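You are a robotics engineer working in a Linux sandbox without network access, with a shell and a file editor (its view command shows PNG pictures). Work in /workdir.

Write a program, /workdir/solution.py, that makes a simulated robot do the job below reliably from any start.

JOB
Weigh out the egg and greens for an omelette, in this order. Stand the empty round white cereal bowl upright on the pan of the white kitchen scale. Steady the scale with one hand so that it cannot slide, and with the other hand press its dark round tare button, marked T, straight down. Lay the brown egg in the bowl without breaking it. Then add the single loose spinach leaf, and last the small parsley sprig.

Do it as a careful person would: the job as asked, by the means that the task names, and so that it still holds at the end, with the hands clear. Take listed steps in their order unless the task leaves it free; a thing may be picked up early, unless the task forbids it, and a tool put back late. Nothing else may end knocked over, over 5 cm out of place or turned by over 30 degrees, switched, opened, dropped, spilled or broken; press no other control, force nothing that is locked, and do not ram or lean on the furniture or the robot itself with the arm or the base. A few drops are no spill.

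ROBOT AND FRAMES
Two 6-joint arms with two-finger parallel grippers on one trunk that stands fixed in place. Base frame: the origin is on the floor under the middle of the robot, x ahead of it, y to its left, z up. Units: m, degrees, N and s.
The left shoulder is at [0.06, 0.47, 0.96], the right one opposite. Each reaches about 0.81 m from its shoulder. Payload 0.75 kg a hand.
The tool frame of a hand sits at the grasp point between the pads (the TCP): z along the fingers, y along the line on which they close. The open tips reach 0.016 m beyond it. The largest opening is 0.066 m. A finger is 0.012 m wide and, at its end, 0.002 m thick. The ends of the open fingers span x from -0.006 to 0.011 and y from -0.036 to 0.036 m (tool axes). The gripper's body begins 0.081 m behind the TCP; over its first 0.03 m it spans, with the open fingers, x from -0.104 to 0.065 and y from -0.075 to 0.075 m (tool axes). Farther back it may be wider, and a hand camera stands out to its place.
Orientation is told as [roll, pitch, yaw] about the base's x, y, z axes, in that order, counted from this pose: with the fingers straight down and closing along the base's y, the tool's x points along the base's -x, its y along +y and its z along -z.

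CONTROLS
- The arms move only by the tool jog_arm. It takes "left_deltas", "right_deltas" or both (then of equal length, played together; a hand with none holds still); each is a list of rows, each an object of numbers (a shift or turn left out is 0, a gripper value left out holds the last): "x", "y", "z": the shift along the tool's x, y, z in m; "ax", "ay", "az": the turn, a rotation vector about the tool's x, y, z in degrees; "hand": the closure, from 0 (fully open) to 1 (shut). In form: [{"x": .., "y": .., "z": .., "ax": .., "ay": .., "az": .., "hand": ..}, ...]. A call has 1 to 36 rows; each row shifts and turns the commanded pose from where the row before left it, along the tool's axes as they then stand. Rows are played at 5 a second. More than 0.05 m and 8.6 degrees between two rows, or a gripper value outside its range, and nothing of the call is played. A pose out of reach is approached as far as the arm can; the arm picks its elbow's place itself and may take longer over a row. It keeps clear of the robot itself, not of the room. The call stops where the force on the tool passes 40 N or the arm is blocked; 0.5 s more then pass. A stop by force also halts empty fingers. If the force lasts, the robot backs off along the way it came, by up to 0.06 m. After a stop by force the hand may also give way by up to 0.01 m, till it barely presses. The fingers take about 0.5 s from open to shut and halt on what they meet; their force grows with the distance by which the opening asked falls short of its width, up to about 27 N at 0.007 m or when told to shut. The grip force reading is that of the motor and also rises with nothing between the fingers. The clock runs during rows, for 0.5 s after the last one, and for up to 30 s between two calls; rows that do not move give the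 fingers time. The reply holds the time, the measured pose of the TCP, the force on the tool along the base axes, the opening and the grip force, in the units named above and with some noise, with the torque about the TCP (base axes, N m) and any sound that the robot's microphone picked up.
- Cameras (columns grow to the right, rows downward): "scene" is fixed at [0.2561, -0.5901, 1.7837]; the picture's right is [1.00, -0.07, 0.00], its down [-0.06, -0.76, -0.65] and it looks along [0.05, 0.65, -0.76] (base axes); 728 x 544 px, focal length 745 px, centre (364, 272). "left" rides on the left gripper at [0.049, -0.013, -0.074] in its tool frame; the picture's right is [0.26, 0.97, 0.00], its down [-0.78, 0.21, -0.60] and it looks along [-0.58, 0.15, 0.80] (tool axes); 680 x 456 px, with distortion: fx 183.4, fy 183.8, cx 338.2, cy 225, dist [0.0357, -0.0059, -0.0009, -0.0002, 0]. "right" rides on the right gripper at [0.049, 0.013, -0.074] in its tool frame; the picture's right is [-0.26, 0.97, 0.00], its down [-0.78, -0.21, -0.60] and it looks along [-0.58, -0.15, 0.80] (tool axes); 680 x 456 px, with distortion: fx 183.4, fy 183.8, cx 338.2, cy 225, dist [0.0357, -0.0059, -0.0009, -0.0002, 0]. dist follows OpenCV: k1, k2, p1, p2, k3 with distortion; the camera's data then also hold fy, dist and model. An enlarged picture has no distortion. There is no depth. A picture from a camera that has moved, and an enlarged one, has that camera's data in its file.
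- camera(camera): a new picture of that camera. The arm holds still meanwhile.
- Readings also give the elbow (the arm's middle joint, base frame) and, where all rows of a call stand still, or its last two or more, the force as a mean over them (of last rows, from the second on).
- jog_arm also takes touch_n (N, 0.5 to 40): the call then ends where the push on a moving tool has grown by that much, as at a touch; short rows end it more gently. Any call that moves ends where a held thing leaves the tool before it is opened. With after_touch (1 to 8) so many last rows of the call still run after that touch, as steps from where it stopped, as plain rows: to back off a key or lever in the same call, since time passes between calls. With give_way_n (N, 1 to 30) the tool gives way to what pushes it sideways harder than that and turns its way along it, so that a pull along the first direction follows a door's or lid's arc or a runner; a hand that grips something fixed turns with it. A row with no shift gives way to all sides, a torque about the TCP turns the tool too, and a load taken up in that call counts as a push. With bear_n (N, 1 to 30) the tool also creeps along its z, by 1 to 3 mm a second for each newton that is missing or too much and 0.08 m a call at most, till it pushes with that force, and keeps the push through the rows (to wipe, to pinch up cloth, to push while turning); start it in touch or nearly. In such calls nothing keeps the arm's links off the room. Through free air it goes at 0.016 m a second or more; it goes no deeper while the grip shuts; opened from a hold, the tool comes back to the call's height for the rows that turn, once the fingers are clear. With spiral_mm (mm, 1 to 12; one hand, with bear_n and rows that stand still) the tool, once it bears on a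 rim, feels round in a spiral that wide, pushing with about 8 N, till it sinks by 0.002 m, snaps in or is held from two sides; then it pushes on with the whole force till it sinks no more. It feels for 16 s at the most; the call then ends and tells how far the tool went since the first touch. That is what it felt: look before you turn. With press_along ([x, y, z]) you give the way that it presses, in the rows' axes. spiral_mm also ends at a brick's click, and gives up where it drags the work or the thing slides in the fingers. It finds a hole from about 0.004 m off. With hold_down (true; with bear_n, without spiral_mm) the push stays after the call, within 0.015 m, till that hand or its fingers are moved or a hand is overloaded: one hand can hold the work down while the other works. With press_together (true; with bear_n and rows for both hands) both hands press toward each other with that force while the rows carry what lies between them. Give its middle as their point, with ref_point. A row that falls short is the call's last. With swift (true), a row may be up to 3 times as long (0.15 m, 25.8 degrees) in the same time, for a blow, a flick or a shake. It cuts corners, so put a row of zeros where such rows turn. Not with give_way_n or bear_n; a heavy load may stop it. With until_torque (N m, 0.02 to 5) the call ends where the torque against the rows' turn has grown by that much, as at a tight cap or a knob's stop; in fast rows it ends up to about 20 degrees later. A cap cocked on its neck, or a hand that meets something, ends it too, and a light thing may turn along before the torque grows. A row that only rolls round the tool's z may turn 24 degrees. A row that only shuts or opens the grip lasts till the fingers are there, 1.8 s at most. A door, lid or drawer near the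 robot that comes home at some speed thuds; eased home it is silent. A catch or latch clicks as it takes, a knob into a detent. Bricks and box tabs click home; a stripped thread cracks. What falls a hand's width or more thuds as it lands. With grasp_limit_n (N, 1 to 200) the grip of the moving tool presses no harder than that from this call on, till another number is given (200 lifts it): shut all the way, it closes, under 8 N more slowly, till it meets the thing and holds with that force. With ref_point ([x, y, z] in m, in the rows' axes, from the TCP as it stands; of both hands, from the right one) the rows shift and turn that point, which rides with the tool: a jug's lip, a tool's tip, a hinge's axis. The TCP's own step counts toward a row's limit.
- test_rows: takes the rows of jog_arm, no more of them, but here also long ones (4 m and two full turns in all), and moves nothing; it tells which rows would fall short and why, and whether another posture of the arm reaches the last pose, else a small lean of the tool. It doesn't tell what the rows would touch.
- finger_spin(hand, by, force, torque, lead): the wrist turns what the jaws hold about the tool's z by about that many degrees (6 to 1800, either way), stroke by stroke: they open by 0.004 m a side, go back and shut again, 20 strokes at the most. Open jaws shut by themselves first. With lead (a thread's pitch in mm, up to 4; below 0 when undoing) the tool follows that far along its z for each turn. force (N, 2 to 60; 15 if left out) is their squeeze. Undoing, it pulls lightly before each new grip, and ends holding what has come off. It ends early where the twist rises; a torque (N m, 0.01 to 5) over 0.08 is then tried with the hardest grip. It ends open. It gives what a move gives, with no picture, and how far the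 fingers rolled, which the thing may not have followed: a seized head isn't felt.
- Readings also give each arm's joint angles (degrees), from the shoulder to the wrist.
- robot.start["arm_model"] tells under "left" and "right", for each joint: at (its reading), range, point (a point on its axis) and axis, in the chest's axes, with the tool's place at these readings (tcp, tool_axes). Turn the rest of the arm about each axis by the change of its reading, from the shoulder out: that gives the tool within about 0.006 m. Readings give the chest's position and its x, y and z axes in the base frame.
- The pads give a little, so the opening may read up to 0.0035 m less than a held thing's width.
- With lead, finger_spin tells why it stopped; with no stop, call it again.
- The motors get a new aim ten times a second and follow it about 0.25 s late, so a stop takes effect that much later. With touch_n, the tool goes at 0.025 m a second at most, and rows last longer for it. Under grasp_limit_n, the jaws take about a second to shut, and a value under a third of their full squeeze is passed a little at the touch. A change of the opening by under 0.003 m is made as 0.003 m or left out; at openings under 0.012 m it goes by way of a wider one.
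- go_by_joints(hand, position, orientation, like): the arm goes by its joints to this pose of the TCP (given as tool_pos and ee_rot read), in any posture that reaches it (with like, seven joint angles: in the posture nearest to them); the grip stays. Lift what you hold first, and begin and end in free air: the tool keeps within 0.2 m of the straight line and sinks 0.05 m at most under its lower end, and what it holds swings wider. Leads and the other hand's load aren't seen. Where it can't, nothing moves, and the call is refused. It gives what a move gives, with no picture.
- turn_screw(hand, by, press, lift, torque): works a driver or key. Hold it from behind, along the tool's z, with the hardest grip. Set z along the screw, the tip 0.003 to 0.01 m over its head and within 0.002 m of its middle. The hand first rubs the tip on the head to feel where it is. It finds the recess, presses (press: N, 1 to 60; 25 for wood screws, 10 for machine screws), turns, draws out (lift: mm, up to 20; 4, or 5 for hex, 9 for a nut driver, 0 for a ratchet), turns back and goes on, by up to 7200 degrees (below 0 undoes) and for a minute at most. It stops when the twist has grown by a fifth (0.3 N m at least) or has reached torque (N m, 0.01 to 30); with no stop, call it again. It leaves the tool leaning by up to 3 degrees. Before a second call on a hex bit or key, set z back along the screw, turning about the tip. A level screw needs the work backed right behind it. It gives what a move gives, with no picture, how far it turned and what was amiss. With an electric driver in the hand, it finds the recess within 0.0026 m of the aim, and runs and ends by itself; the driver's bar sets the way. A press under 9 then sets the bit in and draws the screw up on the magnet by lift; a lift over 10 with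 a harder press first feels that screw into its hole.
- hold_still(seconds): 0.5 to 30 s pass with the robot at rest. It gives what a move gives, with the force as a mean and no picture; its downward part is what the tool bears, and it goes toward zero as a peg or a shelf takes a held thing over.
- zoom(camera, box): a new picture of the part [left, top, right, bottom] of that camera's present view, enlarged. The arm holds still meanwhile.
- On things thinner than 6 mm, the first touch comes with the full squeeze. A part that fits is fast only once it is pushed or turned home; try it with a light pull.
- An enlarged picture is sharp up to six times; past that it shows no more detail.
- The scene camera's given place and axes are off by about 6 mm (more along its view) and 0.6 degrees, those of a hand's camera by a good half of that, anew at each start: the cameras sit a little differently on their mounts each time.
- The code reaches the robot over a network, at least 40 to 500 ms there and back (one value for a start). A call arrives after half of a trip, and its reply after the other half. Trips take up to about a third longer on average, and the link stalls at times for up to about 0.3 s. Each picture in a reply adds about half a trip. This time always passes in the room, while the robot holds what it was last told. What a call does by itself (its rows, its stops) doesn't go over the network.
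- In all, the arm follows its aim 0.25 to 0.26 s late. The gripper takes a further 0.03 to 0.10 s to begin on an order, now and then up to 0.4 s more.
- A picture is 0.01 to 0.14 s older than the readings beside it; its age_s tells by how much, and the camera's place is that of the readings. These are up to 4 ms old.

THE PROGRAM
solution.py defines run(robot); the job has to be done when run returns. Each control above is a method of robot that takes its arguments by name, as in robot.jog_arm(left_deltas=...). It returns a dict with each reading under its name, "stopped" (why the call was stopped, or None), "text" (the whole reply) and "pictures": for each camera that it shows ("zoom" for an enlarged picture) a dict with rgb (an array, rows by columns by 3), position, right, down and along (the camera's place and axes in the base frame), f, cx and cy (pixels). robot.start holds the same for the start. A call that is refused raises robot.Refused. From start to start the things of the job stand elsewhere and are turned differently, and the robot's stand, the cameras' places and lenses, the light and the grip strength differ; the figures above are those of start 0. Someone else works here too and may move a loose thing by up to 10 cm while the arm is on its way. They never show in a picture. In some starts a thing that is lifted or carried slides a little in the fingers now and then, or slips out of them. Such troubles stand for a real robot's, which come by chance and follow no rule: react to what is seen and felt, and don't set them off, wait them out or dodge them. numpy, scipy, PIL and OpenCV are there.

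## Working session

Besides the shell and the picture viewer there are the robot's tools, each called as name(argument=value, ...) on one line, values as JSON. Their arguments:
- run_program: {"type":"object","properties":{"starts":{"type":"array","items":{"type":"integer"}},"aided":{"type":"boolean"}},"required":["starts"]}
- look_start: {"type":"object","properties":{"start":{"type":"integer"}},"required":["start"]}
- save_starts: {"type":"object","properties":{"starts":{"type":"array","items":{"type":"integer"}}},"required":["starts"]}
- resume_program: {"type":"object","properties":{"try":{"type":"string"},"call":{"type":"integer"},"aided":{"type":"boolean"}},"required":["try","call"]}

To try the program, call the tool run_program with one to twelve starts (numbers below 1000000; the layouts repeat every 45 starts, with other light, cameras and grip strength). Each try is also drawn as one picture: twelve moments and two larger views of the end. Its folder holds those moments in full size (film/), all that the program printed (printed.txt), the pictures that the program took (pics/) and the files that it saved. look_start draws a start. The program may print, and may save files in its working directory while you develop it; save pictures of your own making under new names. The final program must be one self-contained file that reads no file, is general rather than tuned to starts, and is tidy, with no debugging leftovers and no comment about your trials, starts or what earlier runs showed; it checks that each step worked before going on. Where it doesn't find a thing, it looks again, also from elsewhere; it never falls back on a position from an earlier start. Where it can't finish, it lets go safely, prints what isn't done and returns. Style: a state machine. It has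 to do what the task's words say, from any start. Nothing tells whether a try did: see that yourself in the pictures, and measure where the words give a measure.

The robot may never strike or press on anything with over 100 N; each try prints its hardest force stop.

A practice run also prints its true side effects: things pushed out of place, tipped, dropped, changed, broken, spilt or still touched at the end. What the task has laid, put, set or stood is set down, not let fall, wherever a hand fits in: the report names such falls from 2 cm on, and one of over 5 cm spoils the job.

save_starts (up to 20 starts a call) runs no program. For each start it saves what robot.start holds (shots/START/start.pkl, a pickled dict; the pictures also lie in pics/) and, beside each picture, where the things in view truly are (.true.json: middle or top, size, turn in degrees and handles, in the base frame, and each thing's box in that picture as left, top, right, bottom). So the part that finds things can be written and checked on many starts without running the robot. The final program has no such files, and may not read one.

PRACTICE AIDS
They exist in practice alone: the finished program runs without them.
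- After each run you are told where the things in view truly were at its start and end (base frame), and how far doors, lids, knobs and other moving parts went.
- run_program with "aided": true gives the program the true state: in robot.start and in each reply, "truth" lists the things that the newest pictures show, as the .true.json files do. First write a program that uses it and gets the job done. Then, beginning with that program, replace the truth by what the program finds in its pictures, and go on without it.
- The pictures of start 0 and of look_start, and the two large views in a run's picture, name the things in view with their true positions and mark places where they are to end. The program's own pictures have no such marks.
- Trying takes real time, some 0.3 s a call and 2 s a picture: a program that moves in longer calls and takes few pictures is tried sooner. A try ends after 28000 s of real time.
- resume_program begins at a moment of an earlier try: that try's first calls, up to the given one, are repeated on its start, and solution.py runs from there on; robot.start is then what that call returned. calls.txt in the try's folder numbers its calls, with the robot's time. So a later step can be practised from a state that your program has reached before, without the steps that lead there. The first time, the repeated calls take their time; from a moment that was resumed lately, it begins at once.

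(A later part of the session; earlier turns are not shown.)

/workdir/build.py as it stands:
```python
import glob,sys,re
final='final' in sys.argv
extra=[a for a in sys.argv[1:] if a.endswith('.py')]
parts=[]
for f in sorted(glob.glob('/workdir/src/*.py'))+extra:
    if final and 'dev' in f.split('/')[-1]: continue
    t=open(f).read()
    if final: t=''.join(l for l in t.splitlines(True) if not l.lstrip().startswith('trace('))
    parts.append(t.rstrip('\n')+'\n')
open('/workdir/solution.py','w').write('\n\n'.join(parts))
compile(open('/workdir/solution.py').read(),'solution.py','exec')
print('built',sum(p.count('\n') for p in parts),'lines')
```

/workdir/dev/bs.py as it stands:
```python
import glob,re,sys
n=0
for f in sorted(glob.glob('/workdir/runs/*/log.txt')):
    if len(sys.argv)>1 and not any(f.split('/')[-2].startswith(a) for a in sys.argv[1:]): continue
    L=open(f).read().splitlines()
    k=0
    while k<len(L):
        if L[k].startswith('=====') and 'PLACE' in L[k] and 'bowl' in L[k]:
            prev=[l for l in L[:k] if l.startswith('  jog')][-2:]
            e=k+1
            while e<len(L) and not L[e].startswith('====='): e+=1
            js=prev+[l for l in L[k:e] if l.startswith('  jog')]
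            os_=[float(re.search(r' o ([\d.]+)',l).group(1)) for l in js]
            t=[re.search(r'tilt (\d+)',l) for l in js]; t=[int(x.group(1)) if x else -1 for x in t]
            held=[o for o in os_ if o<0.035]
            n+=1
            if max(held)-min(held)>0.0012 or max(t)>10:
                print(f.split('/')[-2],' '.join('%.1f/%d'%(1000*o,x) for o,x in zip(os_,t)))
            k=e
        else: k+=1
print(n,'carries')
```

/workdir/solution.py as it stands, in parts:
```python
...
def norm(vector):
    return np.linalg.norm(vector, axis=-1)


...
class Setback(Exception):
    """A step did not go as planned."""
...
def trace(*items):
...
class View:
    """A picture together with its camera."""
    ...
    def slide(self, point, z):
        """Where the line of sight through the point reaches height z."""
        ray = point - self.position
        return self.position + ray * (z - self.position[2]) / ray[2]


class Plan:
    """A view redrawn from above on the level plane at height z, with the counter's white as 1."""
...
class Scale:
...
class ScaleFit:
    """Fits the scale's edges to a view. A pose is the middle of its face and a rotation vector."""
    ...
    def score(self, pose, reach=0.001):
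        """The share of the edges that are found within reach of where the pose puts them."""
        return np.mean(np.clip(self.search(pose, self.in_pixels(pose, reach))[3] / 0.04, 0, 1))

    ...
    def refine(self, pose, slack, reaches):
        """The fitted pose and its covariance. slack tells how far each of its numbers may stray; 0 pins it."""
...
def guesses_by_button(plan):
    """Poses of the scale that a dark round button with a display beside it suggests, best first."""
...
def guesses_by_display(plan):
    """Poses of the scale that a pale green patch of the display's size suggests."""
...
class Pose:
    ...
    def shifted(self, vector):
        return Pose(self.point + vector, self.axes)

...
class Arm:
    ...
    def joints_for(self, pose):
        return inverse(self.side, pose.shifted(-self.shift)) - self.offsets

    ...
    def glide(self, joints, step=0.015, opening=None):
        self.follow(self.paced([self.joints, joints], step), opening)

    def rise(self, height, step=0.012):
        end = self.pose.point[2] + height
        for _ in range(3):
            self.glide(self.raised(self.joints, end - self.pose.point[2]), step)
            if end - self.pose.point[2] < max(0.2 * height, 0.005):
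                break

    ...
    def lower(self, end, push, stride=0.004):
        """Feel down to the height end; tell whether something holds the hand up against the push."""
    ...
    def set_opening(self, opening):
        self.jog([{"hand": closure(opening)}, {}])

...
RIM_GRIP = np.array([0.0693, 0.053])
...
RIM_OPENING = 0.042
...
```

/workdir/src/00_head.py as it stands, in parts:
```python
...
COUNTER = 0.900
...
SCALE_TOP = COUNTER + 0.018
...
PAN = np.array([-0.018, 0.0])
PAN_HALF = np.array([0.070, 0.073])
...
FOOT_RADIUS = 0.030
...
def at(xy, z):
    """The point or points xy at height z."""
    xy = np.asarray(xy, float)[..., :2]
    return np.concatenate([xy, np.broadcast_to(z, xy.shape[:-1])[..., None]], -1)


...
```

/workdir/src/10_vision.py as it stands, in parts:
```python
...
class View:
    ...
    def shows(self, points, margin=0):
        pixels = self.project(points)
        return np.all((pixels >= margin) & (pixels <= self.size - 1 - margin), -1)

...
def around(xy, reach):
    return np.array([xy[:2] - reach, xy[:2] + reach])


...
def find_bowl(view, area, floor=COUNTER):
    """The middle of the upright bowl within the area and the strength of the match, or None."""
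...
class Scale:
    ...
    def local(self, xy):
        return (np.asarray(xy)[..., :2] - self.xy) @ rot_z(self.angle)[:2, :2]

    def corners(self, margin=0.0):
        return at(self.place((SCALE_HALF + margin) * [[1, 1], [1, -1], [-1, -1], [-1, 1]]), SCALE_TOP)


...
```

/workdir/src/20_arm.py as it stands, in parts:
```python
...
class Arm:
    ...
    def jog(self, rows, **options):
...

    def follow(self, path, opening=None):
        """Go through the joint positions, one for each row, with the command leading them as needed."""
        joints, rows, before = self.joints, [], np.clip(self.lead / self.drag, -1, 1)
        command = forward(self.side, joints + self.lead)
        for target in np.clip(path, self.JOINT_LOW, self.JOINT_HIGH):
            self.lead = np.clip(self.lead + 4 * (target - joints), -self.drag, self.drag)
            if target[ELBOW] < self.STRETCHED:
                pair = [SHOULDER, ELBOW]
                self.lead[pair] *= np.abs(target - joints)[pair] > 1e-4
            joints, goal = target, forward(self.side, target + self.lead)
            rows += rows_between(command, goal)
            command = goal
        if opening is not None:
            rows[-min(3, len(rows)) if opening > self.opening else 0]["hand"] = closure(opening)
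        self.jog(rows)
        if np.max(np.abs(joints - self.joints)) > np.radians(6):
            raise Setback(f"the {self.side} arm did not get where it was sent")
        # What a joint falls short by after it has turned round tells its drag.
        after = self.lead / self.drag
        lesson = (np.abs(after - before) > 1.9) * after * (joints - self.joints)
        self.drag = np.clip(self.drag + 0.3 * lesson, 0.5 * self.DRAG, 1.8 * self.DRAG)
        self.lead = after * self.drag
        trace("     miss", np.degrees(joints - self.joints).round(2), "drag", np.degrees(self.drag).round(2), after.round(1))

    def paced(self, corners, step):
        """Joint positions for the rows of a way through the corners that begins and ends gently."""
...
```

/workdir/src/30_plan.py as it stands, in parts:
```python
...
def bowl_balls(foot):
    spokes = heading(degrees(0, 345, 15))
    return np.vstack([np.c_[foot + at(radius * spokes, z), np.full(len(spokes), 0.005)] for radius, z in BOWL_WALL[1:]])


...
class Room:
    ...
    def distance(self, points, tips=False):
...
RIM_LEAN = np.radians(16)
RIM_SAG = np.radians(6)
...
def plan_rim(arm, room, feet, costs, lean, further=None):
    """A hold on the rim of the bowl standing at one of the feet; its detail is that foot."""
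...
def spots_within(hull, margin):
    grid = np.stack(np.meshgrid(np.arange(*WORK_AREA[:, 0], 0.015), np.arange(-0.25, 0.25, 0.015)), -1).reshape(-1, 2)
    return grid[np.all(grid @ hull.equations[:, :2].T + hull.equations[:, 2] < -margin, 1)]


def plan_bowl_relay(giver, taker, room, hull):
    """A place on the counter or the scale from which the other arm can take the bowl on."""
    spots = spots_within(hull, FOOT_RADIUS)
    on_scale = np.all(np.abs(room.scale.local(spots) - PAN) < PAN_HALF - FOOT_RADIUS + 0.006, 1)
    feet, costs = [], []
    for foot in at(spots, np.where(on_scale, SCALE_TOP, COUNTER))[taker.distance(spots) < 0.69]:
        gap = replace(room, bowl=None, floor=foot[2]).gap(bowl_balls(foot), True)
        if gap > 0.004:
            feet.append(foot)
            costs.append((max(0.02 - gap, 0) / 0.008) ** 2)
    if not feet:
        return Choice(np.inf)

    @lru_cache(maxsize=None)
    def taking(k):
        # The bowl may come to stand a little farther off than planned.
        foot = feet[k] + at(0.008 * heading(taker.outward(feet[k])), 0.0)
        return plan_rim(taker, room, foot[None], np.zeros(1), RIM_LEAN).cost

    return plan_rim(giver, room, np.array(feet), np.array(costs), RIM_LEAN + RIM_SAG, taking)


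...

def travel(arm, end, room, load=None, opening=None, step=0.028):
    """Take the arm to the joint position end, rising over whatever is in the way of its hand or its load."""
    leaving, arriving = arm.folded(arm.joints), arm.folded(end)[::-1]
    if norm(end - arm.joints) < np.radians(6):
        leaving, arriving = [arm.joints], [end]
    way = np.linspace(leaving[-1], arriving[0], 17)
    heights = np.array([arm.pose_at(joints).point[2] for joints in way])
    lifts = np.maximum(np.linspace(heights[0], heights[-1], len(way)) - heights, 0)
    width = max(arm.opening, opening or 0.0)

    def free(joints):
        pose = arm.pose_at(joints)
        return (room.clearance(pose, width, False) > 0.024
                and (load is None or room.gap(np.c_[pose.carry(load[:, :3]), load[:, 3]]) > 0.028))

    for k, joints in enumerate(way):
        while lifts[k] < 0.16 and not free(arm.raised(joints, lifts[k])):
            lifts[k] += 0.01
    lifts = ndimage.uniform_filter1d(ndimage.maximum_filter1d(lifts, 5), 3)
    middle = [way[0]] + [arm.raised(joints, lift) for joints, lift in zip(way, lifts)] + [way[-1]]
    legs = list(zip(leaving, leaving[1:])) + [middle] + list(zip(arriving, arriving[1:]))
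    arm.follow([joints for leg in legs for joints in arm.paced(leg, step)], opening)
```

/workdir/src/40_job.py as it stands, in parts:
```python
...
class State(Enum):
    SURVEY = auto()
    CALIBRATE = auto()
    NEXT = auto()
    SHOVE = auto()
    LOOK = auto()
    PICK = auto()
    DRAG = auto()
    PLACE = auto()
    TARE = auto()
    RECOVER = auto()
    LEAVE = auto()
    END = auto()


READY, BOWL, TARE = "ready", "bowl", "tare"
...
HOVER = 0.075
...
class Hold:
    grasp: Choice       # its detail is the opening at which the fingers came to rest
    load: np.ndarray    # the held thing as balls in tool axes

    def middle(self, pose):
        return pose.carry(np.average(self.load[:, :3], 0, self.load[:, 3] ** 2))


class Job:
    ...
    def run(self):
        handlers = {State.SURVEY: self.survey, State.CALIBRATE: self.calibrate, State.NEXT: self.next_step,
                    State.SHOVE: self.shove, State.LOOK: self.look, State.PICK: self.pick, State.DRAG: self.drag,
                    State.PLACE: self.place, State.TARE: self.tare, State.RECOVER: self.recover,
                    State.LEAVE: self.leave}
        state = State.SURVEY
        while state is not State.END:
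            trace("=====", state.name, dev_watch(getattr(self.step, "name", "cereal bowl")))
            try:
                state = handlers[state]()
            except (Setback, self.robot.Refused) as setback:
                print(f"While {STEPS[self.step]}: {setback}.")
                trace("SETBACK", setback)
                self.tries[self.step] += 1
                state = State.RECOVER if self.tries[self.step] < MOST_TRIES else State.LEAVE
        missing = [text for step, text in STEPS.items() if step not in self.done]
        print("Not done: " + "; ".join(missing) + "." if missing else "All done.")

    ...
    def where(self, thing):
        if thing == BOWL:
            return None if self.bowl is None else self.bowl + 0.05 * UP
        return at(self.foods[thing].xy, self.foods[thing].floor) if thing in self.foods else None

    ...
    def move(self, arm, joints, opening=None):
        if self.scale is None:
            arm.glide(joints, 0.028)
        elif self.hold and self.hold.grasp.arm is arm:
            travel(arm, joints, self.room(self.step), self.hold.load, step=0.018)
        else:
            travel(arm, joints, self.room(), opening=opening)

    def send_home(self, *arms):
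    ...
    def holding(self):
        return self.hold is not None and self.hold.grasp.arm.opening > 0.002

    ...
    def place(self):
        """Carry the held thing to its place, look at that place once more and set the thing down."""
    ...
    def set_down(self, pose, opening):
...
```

```bash
cd /workdir && cp -r src keep/src_backup_k && python3 - <<'E'
import re
def sub(f,a,b):
    t=open(f).read(); assert t.count(a)==1,(f,a,t.count(a)); open(f,'w').write(t.replace(a,b))
A,P,J='src/20_arm.py','src/30_plan.py','src/40_job.py'
sub(A,'''    def follow(self, path, opening=None):
        """Go through the joint positions, one for each row, with the command leading them as needed."""
''','''    def follow(self, path, opening=None, check=None):
        """Go through the joint positions, one for each row, with the command leading them as needed.

        With a check, the arm stops to make it after every second position.
        """
''')
sub(A,'''        for target in np.clip(path, self.JOINT_LOW, self.JOINT_HIGH):
''','''        for count, target in enumerate(np.clip(path, self.JOINT_LOW, self.JOINT_HIGH)):
            if check and rows and count % 2 == 0:
                self.jog(rows)
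                check()
                rows = []
''')
sub(P,'''def plan_bowl_relay(giver, taker, room, hull):
    """A place on the counter or the scale from which the other arm can take the bowl on."""
    spots = spots_within(hull, FOOT_RADIUS)
    on_scale = np.all(np.abs(room.scale.local(spots) - PAN) < PAN_HALF - FOOT_RADIUS + 0.006, 1)
    feet, costs = [], []
    for foot in at(spots, np.where(on_scale, SCALE_TOP, COUNTER))[taker.distance(spots) < 0.69]:
        gap = replace(room, bowl=None, floor=foot[2]).gap(bowl_balls(foot), True)
''','''def bowl_stand(room, xy):
    """The foot of the bowl if it stood at xy, on the pan or the counter, and its gap from other things."""
    on_pan = np.all(np.abs(room.scale.local(xy) - PAN) < PAN_HALF - FOOT_RADIUS + 0.006)
    foot = at(xy, SCALE_TOP if on_pan else COUNTER)
    return foot, replace(room, bowl=None, floor=foot[2]).gap(bowl_balls(foot), True)


def plan_bowl_relay(giver, taker, room, hull):
    """A place on the counter or the scale from which the other arm can take the bowl on."""
    spots = spots_within(hull, FOOT_RADIUS)
    feet, costs = [], []
    for foot, gap in (bowl_stand(room, xy) for xy in spots[taker.distance(spots) < 0.69]):
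''')
sub(P,'def travel(arm, end, room, load=None, opening=None, step=0.028):','def travel(arm, end, room, load=None, opening=None, step=0.028, check=None):')
sub(P,'for joints in arm.paced(leg, step)], opening)','for joints in arm.paced(leg, step)], opening, check)')
sub(J,'''    PLACE = auto()
''','''    PLACE = auto()
    SET_BACK = auto()
''')
sub(J,'''    load: np.ndarray    # the held thing as balls in tool axes
''','''    load: np.ndarray    # the held thing as balls in tool axes
    firm: bool = True   # it has not slid in the fingers
''')
sub(J,'''                    State.PLACE: self.place, State.TARE: self.tare, State.RECOVER: self.recover,
                    State.LEAVE: self.leave}''','''                    State.PLACE: self.place, State.SET_BACK: self.set_back, State.TARE: self.tare,
                    State.RECOVER: self.recover, State.LEAVE: self.leave}''')
sub(J,'''        elif self.hold and self.hold.grasp.arm is arm:
            travel(arm, joints, self.room(self.step), self.hold.load, step=0.018)
        else:
            travel(arm, joints, self.room(), opening=opening)
''','''        elif not self.hold or self.hold.grasp.arm is not arm:
            travel(arm, joints, self.room(), opening=opening)
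        elif self.step == BOWL:
            # A bowl that slides in the fingers hangs low enough to sweep the scale along, so it goes in short stages.
            travel(arm, joints, self.room(BOWL), self.hold.load, step=0.012, check=self.check_hold)
        else:
            travel(arm, joints, self.room(self.step), self.hold.load, step=0.018)
''')
E
grep -n "Held by its lip" -B4 -A7 src/40_job.py; grep -n "def check_hold" -A5 src/40_job.py; grep -n "def recover" -A12 src/40_job.py;  grep -n "def leave" -A18 src/40_job.py; grep -n "def set_down" -A14 src/40_job.py; grep -n "def find_scale" -A16 src/10_vision.py
```

```text
407-            if as_planned and (not seen or seen.whole):
408-                break
409-        self.close_on(grasp)
410-        if thing == BOWL and abs(arm.opening - self.hold.grasp.detail) > 0.0025:
411:            # Held by its lip alone, the bowl would hang low and swing about.
412-            self.set_down(grasp.pose, grasp.opening)
413-            self.hold = None
414-            raise Setback("it slid in the fingers and was set back")
415-        return State.PLACE
416-
417-    def drag(self):
418-        """Draw greens that leave the fingers no room into the open, with the fingertips resting on them."""
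473:    def check_hold(self):
474-        if not self.holding():
475-            raise Setback("it slipped from the fingers")
476-
477-    def bowl_moved(self, arm):
478-        """Look at the bowl from above it; note its place and tell whether that has changed much."""
604:    def recover(self):
605-        """Get the hands free after a setback, and go on from what is then the case."""
606-        if self.hold:
607-            self.hold.grasp.arm.rise(0.02)
608-            self.hold.grasp.arm.settle()
609-        if self.holding():
610-            return State.PLACE
611-        self.free_hands()
612-        return State.NEXT if self.calibrated() else State.SURVEY
613-
614-    def free_hands(self):
615-        if self.hold:
616-            # What has slipped from the fingers is looked for under them first.
631:    def leave(self):
632-        """Put back what is still held and take the hands away."""
633-        for _ in range(MOST_TRIES):
634-            try:
635-                if self.holding():
636-                    grasp = self.hold.grasp
637-                    self.bring(grasp.arm, grasp.arm.over(grasp.pose, 0.035))
638-                    self.set_down(grasp.pose, grasp.opening)
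639-                self.free_hands()
640-                self.send_home(*self.arms)
641-                break
642-            except (Setback, self.robot.Refused) as setback:
643-                print(f"While taking the hands away: {setback}.")
644-        return State.END
645-
646-
647-def run(robot):
648-    Job(robot).run()
523:    def set_down(self, pose, opening):
524-        arm = self.hold.grasp.arm
525-        try:
526-            arm.glide(arm.over(pose, 0.022), 0.012)
527-            arm.glide(arm.over(pose, 0.010), 0.008)
528-            arm.lower(pose.point[2] - {BOWL: 0.02, EGG: 0.012}.get(self.step, 0.0), 0.005)
529-        except Setback:
530-            # Greens that come to rest on something are pushed out of the light grip, and are down already.
531-            if self.step not in GREENS or arm.pose.point[2] > pose.point[2] + 0.025:
532-                raise
533-        trace("landed", arm.push, (arm.pose.point - pose.point) * 1000)
534-        arm.set_opening(opening)
535-
536-    def tare(self):
537-        """Hold the scale down by its casing with one hand and press the button with the other."""
399:def find_scale(view, area, bowl=None, known=None):
400-    """The scale, lying flat with its button or display within the area, and the strength of the match; or None."""
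401-    plan = Plan(view, area, SCALE_TOP + 0.001)
402-    best = None
403-    for guess in chain([known] if known else [], guesses_by_button(plan), guesses_by_display(plan)):
404-        fit = ScaleFit(view, guess.angle, bowl)
405-        pose, _ = fit.refine(np.r_[guess.xy, SCALE_TOP, 0, 0, 0], np.array([0.01, 0.01, 0, 0, 0, 0.1]),
406-                             (0.008, 0.005, 0.003, 0.0015))
407-        score = fit.score(pose)
408-        if best is None or score > best[1]:
409-            best = Scale(pose[:2], guess.angle + pose[5]), score
410-    return best
411-
412-
413-def sight_scale(view, scale, bowl=None):
414-    """Where the known scale seems to be in a view whose camera may be some degrees off.
415-
```

```bash
cd /workdir && python3 - <<'E'
def sub(f,a,b):
    t=open(f).read(); assert t.count(a)==1,(f,a,t.count(a)); open(f,'w').write(t.replace(a,b))
J='src/40_job.py'
sub(J,'''        if thing == BOWL and abs(arm.opening - self.hold.grasp.detail) > 0.0025:
            # Held by its lip alone, the bowl would hang low and swing about.
            self.set_down(grasp.pose, grasp.opening)
            self.hold = None
            raise Setback("it slid in the fingers and was set back")
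''','')
sub(J,'''            raise Setback("it slipped from the fingers")
''','''            raise Setback("it slipped from the fingers")
        if self.step == BOWL and abs(self.hold.grasp.arm.opening - self.hold.grasp.detail) > 0.0025:
            self.hold.firm = False
            raise Setback("it slid in the fingers")
''')
sub(J,'''    def tare(self):
''','''    def set_back(self):
        """Stand the bowl that has slid in the fingers on the first clear, level place on the way back."""
        arm = self.hold.grasp.arm
        here = self.hold.middle(arm.pose)[:2]
        stands = (bowl_stand(self.room(BOWL), xy) for xy in np.linspace(here, self.bowl[:2], 40))
        foot = next((foot for foot, gap in stands if gap > 0.008), self.bowl)
        trace("set back", here, foot)
        arm.glide(arm.joints_for(arm.pose.shifted(at(foot[:2] - here, 0.0))), 0.01)
        arm.lower(foot[2] + RIM_GRIP[1] - 0.02, 0.005)
        arm.set_opening(RIM_OPENING)
        self.bowl, self.hold = foot, None
        arm.rise(HOVER)
        return State.LOOK

    def tare(self):
''')
sub(J,'''        if self.hold:
            self.hold.grasp.arm.rise(0.02)
''','''        if self.holding() and not self.hold.firm:
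            return State.SET_BACK
        if self.hold:
            self.hold.grasp.arm.rise(0.02)
''')
sub(J,'''                if self.holding():
                    grasp = self.hold.grasp
''','''                if self.holding() and not self.hold.firm:
                    self.set_back()
                elif self.holding():
                    grasp = self.hold.grasp
''')
E
python3 build.py; cat > dev/s4.py <<'E'
import json,sys,glob,cv2,numpy as np
from multiprocessing import Pool
sys.path.insert(0,'/workdir')
import solution as S
from itertools import chain
S.TRACE_FILE=''
def load(p):
    d=json.load(open(p+'.json')); d['rgb']=cv2.imread(p+'.png')[...,::-1].copy(); return S.View(d)
def fs(view,zs):
    plan = S.Plan(view, S.WORK_AREA, S.SCALE_TOP + 0.001); out=[]
    for guess in chain(S.guesses_by_button(plan), S.guesses_by_display(plan)):
        fit = S.ScaleFit(view, guess.angle, None)
        pose, _ = fit.refine(np.r_[guess.xy, S.SCALE_TOP, 0, 0, 0], np.array([0.01, 0.01, zs, 0, 0, 0.1]),(0.008, 0.005, 0.003, 0.0015))
        out.append((float(fit.score(pose)),S.Scale(view.slide(pose[:3],S.SCALE_TOP)[:2],guess.angle+pose[5]),pose[2]-S.SCALE_TOP))
    out.sort(key=lambda o:-o[0])
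    if not out: return None
    wrong=[o[0] for o in out if S.norm(o[1].place(S.BUTTON)-out[0][1].place(S.BUTTON))>0.03]
    return out[0]+(max(wrong,default=0),)
def one(r):
    ps=[p[:-5] for p in sorted(glob.glob(r+'/pics/*.json')) if 'true' not in p and json.load(open(p))['position'][2]>1.55][:2]
    if len(ps)<2: return None
    res=[]
    for zs in (0,0.01,0.02):
        a,b=(fs(load(p),zs) for p in ps)
        if a is None or b is None: return None
        res.append([a[0],b[0],1000*S.norm(a[1].place(S.BUTTON)-b[1].place(S.BUTTON)),1000*a[2],1000*b[2],max(a[3],b[3])])
    return r.split('/')[-1],np.array(res)
if __name__=='__main__':
    rs=[r for pre in ('040','041','042','043','060','061','063') for r in sorted(glob.glob(f'/workdir/runs/{pre}_*'))]
    with Pool(4) as p: R=[x for x in p.map(one,rs) if x]
    import pickle; pickle.dump(R,open('/tmp/s4.pkl','wb'))
    A=np.array([x[1] for x in R]); print(A.shape)
    for k in range(3):
        print('score1',np.percentile(A[:,k,0],[0,5,25,50]).round(2),'score2',np.percentile(A[:,k,1],[0,5,25,50]).round(2),'diff',np.percentile(A[:,k,2],[50,75,90,95,100]).round(1),'dz',np.percentile(A[:,k,4],[0,10,50,90,100]).round(1),'wrong',np.percentile(A[:,k,5],[50,90,100]).round(2))
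    for n,a in R:
        if a[:,2].max()>2.5 or a[:,1].min()<0.65: print(n,a.round(2).tolist())
E
nproc; time python3 dev/s4.py
```

```text
built 2160 lines
2
(27, 3, 6)
score1 [0.62 0.87 0.94 0.98] score2 [0.58 0.88 0.94 0.99] diff [0.1 0.2 0.3 0.8 6.1] dz [0. 0. 0. 0. 0.] wrong [0.42 0.51 0.58]
score1 [0.76 0.87 0.95 0.99] score2 [0.69 0.88 0.97 1.  ] diff [0.1 0.2 0.3 0.4 0.4] dz [-21.5 -18.9  -2.8   9.8  14.1] wrong [0.42 0.52 0.54]
score1 [0.76 0.87 0.95 0.99] score2 [0.69 0.88 0.97 1.  ] diff [0.1 0.2 0.3 0.3 0.4] dz [-21.6 -18.9  -2.8   9.8  14. ] wrong [0.42 0.52 0.54]
063_start279 [[0.62, 0.58, 6.08, 0.0, 0.0, 0.22], [0.76, 0.69, 0.05, -19.87, -20.05, 0.23], [0.76, 0.69, 0.01, -19.96, -19.95, 0.23]]
real	0m48.441s
user	1m27.251s
sys	0m3.981s
```

```bash
cd /workdir && cat > dev/s5.py <<'E'
import sys; sys.path.insert(0,'/workdir/dev')
from s4 import *
def two(k):
    p=f'/workdir/shots/{k}/pics/000_scene'; v=load(p)
    T=json.load(open(p+'.true.json')); T=T if isinstance(T,list) else T.get('things',T)
    t=[x for x in T if x['name']=='kitchen scale'][0]; c=np.array(t['centre'][:2])
    out=[]
    for zs in (0,0.01):
        a=fs(v,zs)
        out.append([a[0],1000*S.norm(a[1].xy-c),1000*a[2],a[3]] if a else [0,999,0,0])
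    return out
if __name__=='__main__':
    with Pool(2) as p: A=np.array(p.map(two,range(100)))
    for k in range(2):
        ok=A[:,k,1]<50
        print(ok.sum(),'score',np.percentile(A[ok,k,0],[0,3,10,25,50]).round(2),'err',np.percentile(A[ok,k,1],[50,90,100]).round(1),'wrong',np.percentile(A[ok,k,3],[50,90,100]).round(2))
    for k,a in enumerate(A):
        if a[:,0].min()<0.7 or a[:,1].max()>40 or a[:,3].max()>0.5: print(k,a.round(2).tolist())
E
time python3 dev/s5.py
```

```text
100 score [0.78 0.85 0.89 0.92 0.96] err [ 9.6 16.7 24.3] wrong [0.41 0.46 0.6 ]
100 score [0.79 0.82 0.89 0.92 0.96] err [ 9.4 16.7 24.3] wrong [0.41 0.47 0.62]
48 [[0.99, 19.76, 0.0, 0.52], [0.99, 19.72, 2.26, 0.52]]
49 [[0.99, 7.79, 0.0, 0.53], [0.99, 9.08, -9.34, 0.54]]
81 [[0.95, 6.75, 0.0, 0.6], [0.97, 6.91, -7.51, 0.62]]
real	0m56.602s
user	1m42.518s
sys	0m4.682s
```

```bash
cd /workdir && cat > dev/s6.py <<'E'
import sys; sys.path.insert(0,'/workdir/dev')
from s4 import *
def fk(view,known,zs,bowl):
    fit = S.ScaleFit(view, known.angle, bowl)
    pose, _ = fit.refine(np.r_[known.xy, S.SCALE_TOP, 0, 0, 0], np.array([0.01, 0.01, zs, 0, 0, 0.1]),(0.008, 0.005, 0.003, 0.0015))
    return float(fit.score(pose)),S.Scale(view.slide(pose[:3],S.SCALE_TOP)[:2],known.angle+pose[5]),pose[2]-S.SCALE_TOP
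def three(r):
    ps=[p[:-5] for p in sorted(glob.glob(r+'/pics/*.json')) if 'true' not in p and json.load(open(p))['position'][2]>1.55 and glob.glob(p[:-5]+'.png')]
    if len(ps)<3: return None
    vs=[load(p) for p in ps]; out=[]
    for zs in (0,0.01):
        k=fs(vs[1],zs)[1]; row=[]
        for i,v in enumerate(vs[2:]):
            if not np.all(v.shows(k.corners())): continue
            b=S.find_bowl(v,S.around(k.xy,0.06),S.SCALE_TOP)
            s,sc,dz=fk(v,k,zs,S.at(b[0],S.SCALE_TOP) if b and b[1]>0.35 else None)
            row.append('%.2f:%.1f'%(s,1000*S.norm(sc.place(S.BUTTON)-k.place(S.BUTTON))))
        out.append(' '.join(row))
    return r.split('/')[-1]+'  '+'  |  '.join(out)
if __name__=='__main__':
    rs=[r for pre in ('060','061','063') for r in sorted(glob.glob(f'/workdir/runs/{pre}_*'))]
    with Pool(2) as p:
        for x in p.map(three,rs):
            if x: print(x[:230])
E
time python3 dev/s6.py
```

```text
060_start248  1.00:0.4 0.81:0.6 0.80:0.6  |  1.00:0.4 0.81:0.4 0.80:0.3
060_start249  0.96:0.5 0.76:0.6 0.70:0.7 0.71:0.6 0.71:0.6  |  1.00:0.3 0.81:0.4 0.75:0.5 0.74:0.5 0.74:0.5
060_start254  1.00:0.4 0.46:1.4 0.47:1.5  |  0.99:0.3 0.46:0.4 0.48:0.5
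060_start255  0.82:0.4 0.74:0.6 0.72:0.6  |  0.98:0.3 0.81:0.3 0.77:0.3
060_start256  0.94:0.7 0.94:0.7 0.74:0.6 0.73:2.2 0.71:7.2 0.42:3.9 0.28:2.1 0.26:0.6 0.31:3.6 0.31:2.8 0.30:8.9 0.28:5.9 0.27:8.5 0.21:4.9 0.22:7.3 0.20:10.0 0.17:7.7 0.17:4.6 0.17:6.4 0.31:7.5 0.27:6.5 0.26:6.0 0.27:6.4 0.29:6.8
060_start257  1.00:0.6 1.00:0.5 1.00:0.5 0.82:0.7 0.80:0.7  |  1.00:0.4 1.00:0.4 1.00:0.3 0.82:0.4 0.80:0.5
060_start258  1.00:1.0 0.82:0.5 0.70:1.3 0.77:1.2  |  1.00:0.7 0.82:0.6 0.71:0.6 0.77:0.6
061_start260  0.87:0.7 0.79:0.7 0.61:0.6  |  0.88:0.4 0.80:0.5 0.62:0.8
061_start261  1.00:0.3 1.00:0.3 1.00:0.3 0.36:2.1 0.60:1.3  |  1.00:0.7 1.00:0.7 1.00:0.7 0.42:0.6 0.67:0.7
061_start262  1.00:0.7 0.73:0.7 0.79:0.6  |  1.00:0.5 0.73:0.6 0.79:0.5
061_start263  1.00:0.6 0.40:2.0 0.37:2.1  |  1.00:0.5 0.41:1.0 0.36:1.5
061_start264  0.72:1.4 0.72:1.3 0.71:1.3 0.52:0.5 0.57:0.3  |  0.89:0.2 0.89:0.3 0.90:0.3 0.57:0.3 0.61:0.2
061_start265  0.98:0.4 0.41:2.4 0.32:2.4  |  1.00:0.5 0.42:0.4 0.34:0.9
061_start266  0.94:0.6 0.77:0.6 0.42:1.0  |  1.00:0.6 0.79:1.0 0.42:0.9
061_start268  1.00:0.5 0.41:0.5 0.42:0.5  |  1.00:0.5 0.41:0.3 0.43:0.5
061_start269  1.00:0.6 0.82:0.4 0.77:0.4  |  1.00:0.5 0.82:0.3 0.77:0.3
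061_start270  1.00:0.4 0.80:0.6 0.64:0.5 0.79:0.6 0.79:0.6  |  1.00:0.4 0.80:0.7 0.64:0.7 0.79:0.8 0.79:0.8
061_start271  1.00:0.9 0.81:0.9 0.78:1.0  |  1.00:0.8 0.81:0.8 0.78:1.0
063_start272  0.91:0.6 0.51:0.3 0.56:0.4  |  0.95:0.4 0.54:0.8 0.58:0.9
063_start273  0.87:0.1 0.79:0.2 0.72:0.2  |  1.00:0.1 0.80:0.7 0.74:0.6
063_start274  1.00:0.5 0.65:0.6 0.72:0.7  |  1.00:0.4 0.65:0.5 0.72:0.5
063_start276  0.99:0.6 0.86:0.5 0.43:1.0 0.81:0.6  |  0.99:0.5 0.86:0.3 0.43:0.5 0.81:0.5
063_start277  0.81:0.4 0.79:0.4 0.73:0.3  |  1.00:0.6 0.82:0.3 0.76:0.3
063_start278  1.00:0.4 0.12:6.7 0.11:16.4 0.08:13.0 0.13:13.0 0.08:1.2  |  1.00:0.3 0.12:16.7 0.12:18.3 0.08:4.8 0.14:8.6 0.08:0.9
063_start279  0.58:6.4 0.56:0.3 0.58:0.1 0.58:6.3 0.57:6.3 0.55:5.1 0.58:6.2 0.53:6.7 0.46:10.7 0.45:6.9 0.37:6.8 0.34:6.4  |  0.73:0.1 0.70:0.1 0.69:0.0 0.72:0.1 0.71:0.1 0.70:0.0 0.72:0.1 0.82:0.5 0.63:8.8 0.66:8.9 0.45:8.9 0.43
063_start282  1.00:0.5 0.60:0.4 0.59:0.4 0.60:0.5 0.59:0.6  |  1.00:0.5 0.61:0.5 0.59:0.6 0.59:0.6 0.59:0.6
063_start283  0.94:0.2 0.78:0.2 0.74:0.1  |  0.98:0.3 0.83:0.3 0.78:0.3
real	0m39.719s
user	1m8.394s
sys	0m2.171s
```

```bash
cd /workdir && python3 - <<'E'
def sub(f,a,b):
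    t=open(f).read(); assert t.count(a)==1,(f,a,t.count(a)); open(f,'w').write(t.replace(a,b))
V='src/10_vision.py'
sub(V,'''        pose, _ = fit.refine(np.r_[guess.xy, SCALE_TOP, 0, 0, 0], np.array([0.01, 0.01, 0, 0, 0, 0.1]),
''','''        # Its height is left free, since a camera that is nearer or farther than given changes its apparent size.
        pose, _ = fit.refine(np.r_[guess.xy, SCALE_TOP, 0, 0, 0], np.array([0.01, 0.01, 0.01, 0, 0, 0.1]),
''')
sub(V,'best = Scale(pose[:2], guess.angle + pose[5]), score','best = Scale(view.slide(pose[:3], SCALE_TOP)[:2], guess.angle + pose[5]), score')
E
cat > dev/e31.py <<'E'
class Job2(Job):
    back = False; rounds = 0; origin = None
    def next_step(self):
        if self.origin is None: self.origin = self.bowl.copy()
        self.done.add(READY); self.step = BOWL
        if BOWL in self.done:
            self.done.discard(BOWL); self.back = not self.back; self.rounds += 1; self.tries[BOWL] = 0
            trace("ROUND", self.rounds)
        return State.LOOK if self.rounds < 7 else State.LEAVE
    def bowl_on_pan(self):
        if self.back: return norm(self.bowl[:2] - self.origin[:2]) < 0.04
        return super().bowl_on_pan()
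    def plan_delivery(self, grasp):
        if self.back: return plan_rim(grasp.arm, self.room(BOWL), self.origin[None], np.zeros(1), RIM_LEAN + RIM_SAG)
        return super().plan_delivery(grasp)
def run(robot):
    import builtins
    builtins.print = lambda *a: None
    Job2(robot).run()
E
python3 build.py dev/e31.py
```

```text
built 2180 lines
```

run_program(starts=[278,238,239,102,66,91], aided=true)

```text
start 278: the program ran to its end; ended at 134 s after 83 calls; force stops 0; side effects: none; picture: runs/068_start278/film.png
truly, at the start (base frame, m): cereal bowl middle [0.312, 0.237, 0.934], turned 106.0 degrees; kitchen scale pan top [0.468, -0.06, 0.918], turned -90.0 degrees; kitchen scale middle [0.45, -0.06, 0.909], turned -90.0 degrees; kitchen scale tare button middle [0.364, -0.115, 0.919], slid to -0.0 (shut 0.0, open 0.002); egg middle [0.55, -0.242, 0.919], turned 147.0 degrees; spinach leaf middle [0.305, -0.309, 0.904], turned -173.0 degrees; parsley sprig middle [0.276, -0.023, 0.921], turned -85.0 degrees; top right island drawer middle [0.477, -0.03, 0.779], slid to 0.0 (shut 0.0, open 0.475)
truly, at the end (base frame, m): cereal bowl middle [0.476, -0.064, 0.952], turned 98.0 degrees; kitchen scale pan top [0.468, -0.06, 0.918], turned -90.0 degrees; kitchen scale middle [0.45, -0.06, 0.909], turned -90.0 degrees; kitchen scale tare button middle [0.364, -0.115, 0.919], slid to -0.0 (shut 0.0, open 0.002); egg middle [0.55, -0.242, 0.919], turned 147.0 degrees; spinach leaf middle [0.305, -0.309, 0.904], turned -173.0 degrees; parsley sprig middle [0.276, -0.023, 0.921], turned -85.0 degrees; china garlic spoon middle [0.585, 0.595, 0.916], turned -59.0 degrees; square dinner plate middle [0.659, 0.403, 0.914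], turned -83.0 degrees; china salt spoon middle [0.635, 0.619, 0.916], turned -57.0 degrees; mushroom slice middle [0.659, 0.686, 0.955], turned -180.0 degrees
truly, parts that move: kitchen scale tare button slides from 0 (shut) to 2 (open) mm: -0 at the start, -0 to -0 on the way, -0 at the end; top right island drawer slides from 0 (shut) to 475 (open) mm: 0 at the start, 0 to 0 on the way, 0 at the end; second right island drawer slides from 0 (shut) to 475 (open) mm: 0 at the start, 0 to 0 on the way, 0 at the end; dial turns from 0 (shut) to 355 (open) degrees: 0 at the start, 0 to 0 on the way, 0 at the end

start 238: the program ran to its end; ended at 398 s after 309 calls; force stops 5, the hardest at 40 N; side effects: none; picture: runs/068_start238/film.png
truly, at the start (base frame, m): cereal bowl middle [0.45, 0.202, 0.934], turned -7.0 degrees; kitchen scale pan top [0.471, -0.048, 0.918], turned 180.0 degrees; kitchen scale middle [0.471, -0.03, 0.909], turned 180.0 degrees; kitchen scale tare button middle [0.416, 0.056, 0.919], slid to -0.0 (shut 0.0, open 0.002); egg middle [0.299, -0.203, 0.919], turned -22.0 degrees; spinach leaf middle [0.318, -0.077, 0.904], turned -102.0 degrees; parsley sprig middle [0.296, 0.261, 0.921], turned 171.0 degrees; top right island drawer middle [0.477, 0.07, 0.779], slid to 0.0 (shut 0.0, open 0.475)
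truly, at the end (base frame, m): cereal bowl middle [0.467, -0.06, 0.952], turned -21.0 degrees; kitchen scale pan top [0.471, -0.048, 0.918], turned -180.0 degrees; kitchen scale middle [0.471, -0.03, 0.909], turned -180.0 degrees; kitchen scale tare button middle [0.416, 0.056, 0.919], slid to -0.0 (shut 0.0, open 0.002); egg middle [0.299, -0.203, 0.919], turned -22.0 degrees; spinach leaf middle [0.318, -0.077, 0.904], turned -102.0 degrees; parsley sprig middle [0.296, 0.261, 0.921], turned 171.0 degrees; square dinner plate middle [0.659, 0.503, 0.914], turned -83.0 degrees
truly, parts that move: kitchen scale tare button slides from 0 (shut) to 2 (open) mm: -0 at the start, -0 to -0 on the way, -0 at the end; top right island drawer slides from 0 (shut) to 475 (open) mm: 0 at the start, 0 to 0 on the way, 0 at the end; dial turns from 0 (shut) to 355 (open) degrees: 0 at the start, 0 to 0 on the way, 0 at the end; second right island drawer slides from 0 (shut) to 475 (open) mm: 0 at the start, 0 to 0 on the way, 0 at the end

start 239: the program ran to its end; ended at 426 s after 371 calls; force stops 0; side effects: none; picture: runs/068_start239/film.png
truly, at the start (base frame, m): cereal bowl middle [0.357, 0.302, 0.934], turned -149.0 degrees; kitchen scale pan top [0.476, 0.008, 0.918], turned -90.0 degrees; kitchen scale middle [0.458, 0.008, 0.909], turned -90.0 degrees; kitchen scale tare button middle [0.372, -0.048, 0.919], slid to -0.0 (shut 0.0, open 0.002); egg middle [0.401, -0.177, 0.919], turned -111.0 degrees; spinach leaf middle [0.427, -0.144, 0.904], turned 70.0 degrees; parsley sprig middle [0.297, 0.131, 0.921], turned -89.0 degrees; top right island drawer middle [0.477, 0.02, 0.779], slid to 0.0 (shut 0.0, open 0.475)
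truly, at the end (base frame, m): cereal bowl middle [0.475, 0.04, 0.952], turned -157.0 degrees; kitchen scale pan top [0.476, 0.008, 0.918], turned -90.0 degrees; kitchen scale middle [0.458, 0.008, 0.909], turned -90.0 degrees; kitchen scale tare button middle [0.372, -0.048, 0.919], slid to -0.0 (shut 0.0, open 0.002); egg middle [0.401, -0.177, 0.919], turned -111.0 degrees; spinach leaf middle [0.427, -0.144, 0.904], turned 70.0 degrees; parsley sprig middle [0.297, 0.131, 0.921], turned -89.0 degrees; square dinner plate middle [0.659, 0.452, 0.914], turned -83.0 degrees; china salt spoon middle [0.636, 0.669, 0.916], turned -57.0 degrees
truly, parts that move: kitchen scale tare button slides from 0 (shut) to 2 (open) mm: -0 at the start, -0 to -0 on the way, -0 at the end; top right island drawer slides from 0 (shut) to 475 (open) mm: 0 at the start, 0 to 0 on the way, 0 at the end; second right island drawer slides from 0 (shut) to 475 (open) mm: 0 at the start, 0 to 0 on the way, 0 at the end; dial turns from 0 (shut) to 355 (open) degrees: 0 at the start, 0 to 0 on the way, 0 at the end

start 102: the program ran to its end; ended at 426 s after 320 calls; force stops 0; side effects: none; picture: runs/068_start102/film.png
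truly, at the start (base frame, m): cereal bowl middle [0.426, 0.329, 0.934], turned 23.0 degrees; kitchen scale pan top [0.564, 0.067, 0.918], turned -91.0 degrees; kitchen scale middle [0.546, 0.067, 0.909], turned -91.0 degrees; kitchen scale tare button middle [0.459, 0.013, 0.919], slid to -0.0 (shut 0.0, open 0.002); egg middle [0.504, -0.144, 0.919], turned -146.0 degrees; spinach leaf middle [0.361, -0.159, 0.904], turned 55.0 degrees; parsley sprig middle [0.37, 0.102, 0.921], turned -112.0 degrees
truly, at the end (base frame, m): cereal bowl middle [0.562, 0.065, 0.952], turned 13.0 degrees; kitchen scale pan top [0.564, 0.067, 0.918], turned -91.0 degrees; kitchen scale middle [0.546, 0.067, 0.909], turned -91.0 degrees; kitchen scale tare button middle [0.459, 0.013, 0.919], slid to -0.0 (shut 0.0, open 0.002); egg middle [0.504, -0.144, 0.919], turned -146.0 degrees; spinach leaf middle [0.361, -0.159, 0.904], turned 55.0 degrees; parsley sprig middle [0.37, 0.102, 0.921], turned -112.0 degrees
truly, parts that move: kitchen scale tare button slides from 0 (shut) to 2 (open) mm: -0 at the start, -0 to -0 on the way, -0 at the end; top right island drawer slides from 0 (shut) to 475 (open) mm: 0 at the start, 0 to 0 on the way, 0 at the end; dial turns from 0 (shut) to 355 (open) degrees: 0 at the start, 0 to 0 on the way, 0 at the end; second right island drawer slides from 0 (shut) to 475 (open) mm: 0 at the start, 0 to 0 on the way, 0 at the end

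start 66: the program ran to its end; ended at 389 s after 305 calls; force stops 0; side effects: none; picture: runs/068_start66/film.png
truly, at the start (base frame, m): cereal bowl middle [0.417, 0.177, 0.934], turned -91.0 degrees; kitchen scale pan top [0.468, -0.01, 0.918], turned -90.0 degrees; kitchen scale middle [0.45, -0.01, 0.909], turned -90.0 degrees; kitchen scale tare button middle [0.364, -0.065, 0.919], slid to -0.0 (shut 0.0, open 0.002); egg middle [0.464, -0.194, 0.919], turned 75.0 degrees; spinach leaf middle [0.373, -0.231, 0.904], turned -57.0 degrees; parsley sprig middle [0.277, 0.156, 0.921], turned 84.0 degrees; top right island drawer middle [0.477, 0.02, 0.779], slid to 0.0 (shut 0.0, open 0.475)
truly, at the end (base frame, m): cereal bowl middle [0.468, -0.022, 0.952], turned -99.0 degrees; kitchen scale pan top [0.468, -0.01, 0.918], turned -90.0 degrees; kitchen scale middle [0.45, -0.01, 0.909], turned -90.0 degrees; kitchen scale tare button middle [0.364, -0.065, 0.919], slid to -0.0 (shut 0.0, open 0.002); egg middle [0.464, -0.194, 0.919], turned 75.0 degrees; spinach leaf middle [0.373, -0.231, 0.904], turned -57.0 degrees; parsley sprig middle [0.277, 0.156, 0.921], turned 84.0 degrees; china garlic spoon middle [0.585, 0.645, 0.916], turned -59.0 degrees; square dinner plate middle [0.659, 0.452, 0.914], turned -83.0 degrees; china salt spoon middle [0.636, 0.669, 0.916], turned -57.0 degrees
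truly, parts that move: kitchen scale tare button slides from 0 (shut) to 2 (open) mm: -0 at the start, -0 to -0 on the way, -0 at the end; top right island drawer slides from 0 (shut) to 475 (open) mm: 0 at the start, 0 to 0 on the way, 0 at the end; dial turns from 0 (shut) to 355 (open) degrees: 0 at the start, 0 to 0 on the way, 0 at the end; second right island drawer slides from 0 (shut) to 475 (open) mm: 0 at the start, 0 to 0 on the way, 0 at the end

start 91: the program ran to its end; ended at 406 s after 314 calls; force stops 0; side effects: none; picture: runs/068_start91/film.png
truly, at the start (base frame, m): cereal bowl middle [0.424, 0.247, 0.934], turned -85.0 degrees; kitchen scale pan top [0.491, 0.004, 0.918], turned -133.0 degrees; kitchen scale middle [0.478, 0.016, 0.909], turned -133.0 degrees; kitchen scale tare button middle [0.378, 0.034, 0.919], slid to -0.0 (shut 0.0, open 0.002); egg middle [0.442, -0.151, 0.919], turned 153.0 degrees; spinach leaf middle [0.291, -0.237, 0.904], turned -170.0 degrees; parsley sprig middle [0.28, 0.133, 0.921], turned 92.0 degrees; top right island drawer middle [0.477, 0.02, 0.779], slid to 0.0 (shut 0.0, open 0.475)
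truly, at the end (base frame, m): cereal bowl middle [0.49, -0.008, 0.952], turned -100.0 degrees; kitchen scale pan top [0.491, 0.004, 0.918], turned -133.0 degrees; kitchen scale middle [0.478, 0.016, 0.909], turned -133.0 degrees; kitchen scale tare button middle [0.378, 0.034, 0.919], slid to -0.0 (shut 0.0, open 0.002); egg middle [0.442, -0.151, 0.919], turned 153.0 degrees; spinach leaf middle [0.291, -0.237, 0.904], turned -170.0 degrees; parsley sprig middle [0.28, 0.133, 0.921], turned 92.0 degrees; china garlic spoon middle [0.585, 0.645, 0.916], turned -59.0 degrees; square dinner plate middle [0.659, 0.453, 0.914], turned -83.0 degrees
truly, parts that move: kitchen scale tare button slides from 0 (shut) to 2 (open) mm: -0 at the start, -0 to -0 on the way, -0 at the end; top right island drawer slides from 0 (shut) to 475 (open) mm: 0 at the start, 0 to 0 on the way, 0 at the end; dial turns from 0 (shut) to 355 (open) degrees: 0 at the start, 0 to 0 on the way, 0 at the end; second right island drawer slides from 0 (shut) to 475 (open) mm: 0 at the start, 0 to 0 on the way, 0 at the end
```

```bash
cd /workdir && for r in runs/068_*; do echo "== $r"; grep -E "SETBACK|ROUND|set back" $r/log.txt | cut -c1-130 | tr '\n' ';' | cut -c1-1300; echo; done; python3 dev/bs.py 068 | cut -c1-250
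```

```text
== runs/068_start102
SETBACK it slid in the fingers;set back [0.4044 0.3627] [0.4044 0.3627 0.9   ];ROUND 1;ROUND 2;ROUND 3;ROUND 4;ROUND 5;ROUND 6;ROUND 7;

== runs/068_start238
ROUND 1;SETBACK the left arm was stopped in row 4 (left hand): the force on the tool passed its limit at 40 N (the readings are from after;ROUND 2;ROUND 3;SETBACK the left arm was stopped in row 6 (left hand): the force on the tool passed its limit at 40 N (the readings are from after;SETBACK the left arm was stopped in row 3 (left hand): the force on the tool passed its limit at 40 N (the readings are from after;SETBACK the left arm was stopped in row 3 (left hand): the force on the tool passed its limit at 40 N (the readings are from after;ROUND 4;ROUND 5;SETBACK the left arm was stopped in row 3 (left hand): the force on the tool passed its limit at 40 N (the readings are from after;ROUND 6;ROUND 7;

== runs/068_start239
ROUND 1;ROUND 2;SETBACK it slid in the fingers;set back [0.333 0.321] [0.333 0.321 0.9  ];SETBACK it slid in the fingers;set back [0.4157 0.19  ] [0.4157 0.19   0.9   ];ROUND 3;ROUND 4;ROUND 5;ROUND 6;SETBACK it slid in the fingers;set back [0.4466 0.0608] [0.4466 0.0608 0.918 ];ROUND 7;

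== runs/068_start278
ROUND 1;SETBACK no arm reaches both it and its place;SETBACK no arm reaches both it and its place;SETBACK no arm reaches both it and its place;SETBACK no arm reaches both it and its place;SETBACK no arm reaches both it and its place;SETBACK no arm reaches both it and its place;SETBACK no arm reaches both it and its place;SETBACK no arm reaches both it and its place;SETBACK no arm reaches both it and its place;SETBACK no arm reaches both it and its place;SETBACK no arm reaches both it and its place;SETBACK no arm reaches both it and its place;

== runs/068_start66
ROUND 1;ROUND 2;ROUND 3;ROUND 4;ROUND 5;SETBACK it slid in the fingers;set back [ 0.4557 -0.0097] [ 0.4557 -0.0097  0.918 ];ROUND 6;ROUND 7;

== runs/068_start91
ROUND 1;ROUND 2;SETBACK it slid in the fingers;set back [0.4339 0.2146] [0.4339 0.2146 0.9   ];ROUND 3;ROUND 4;ROUND 5;ROUND 6;ROUND 7;

068_start102 11.2/2 3.8/3
068_start239 10.8/3 10.8/1 10.8/0 10.8/1 10.8/1 10.8/2 10.8/3 10.8/4 10.8/5 10.8/6 10.8/7 10.8/8 10.8/9 10.8/10 10.8/10 10.8/11 10.8/12 10.8/5 10.8/4 10.8/3 10.8/2 10.8/2 10.8/1 10.8/1 10.8/0 10.8/0 41.8/0 41.8/0
068_start239 10.6/2 5.3/10
068_start239 9.7/1 8.8/5 8.8/5 8.8/5 8.8/5 8.8/6 8.8/6 8.8/6 3.1/5
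068_start239 9.9/7 9.9/5 9.9/5 9.9/4 9.9/3 9.9/2 9.9/2 9.9/0 9.9/1 9.9/1 9.9/3 9.9/3 9.9/4 8.8/5 8.4/6 8.4/7 8.4/7 8.4/2 8.4/2 8.4/3 8.4/3 8.4/4 8.1/4 8.1/4 8.6/2 9.2/1 9.5/0 42.5/0 42.5/0
068_start239 9.7/0 9.7/6 9.7/5 9.7/5 9.7/5 9.7/5 9.7/6 9.7/6 9.7/6 9.7/5 9.7/6 9.7/6 9.7/6 3.1/4
068_start66 8.8/4 15.1/22
068_start91 9.7/0 9.0/1 9.0/0 19.5/29
41 carries
```

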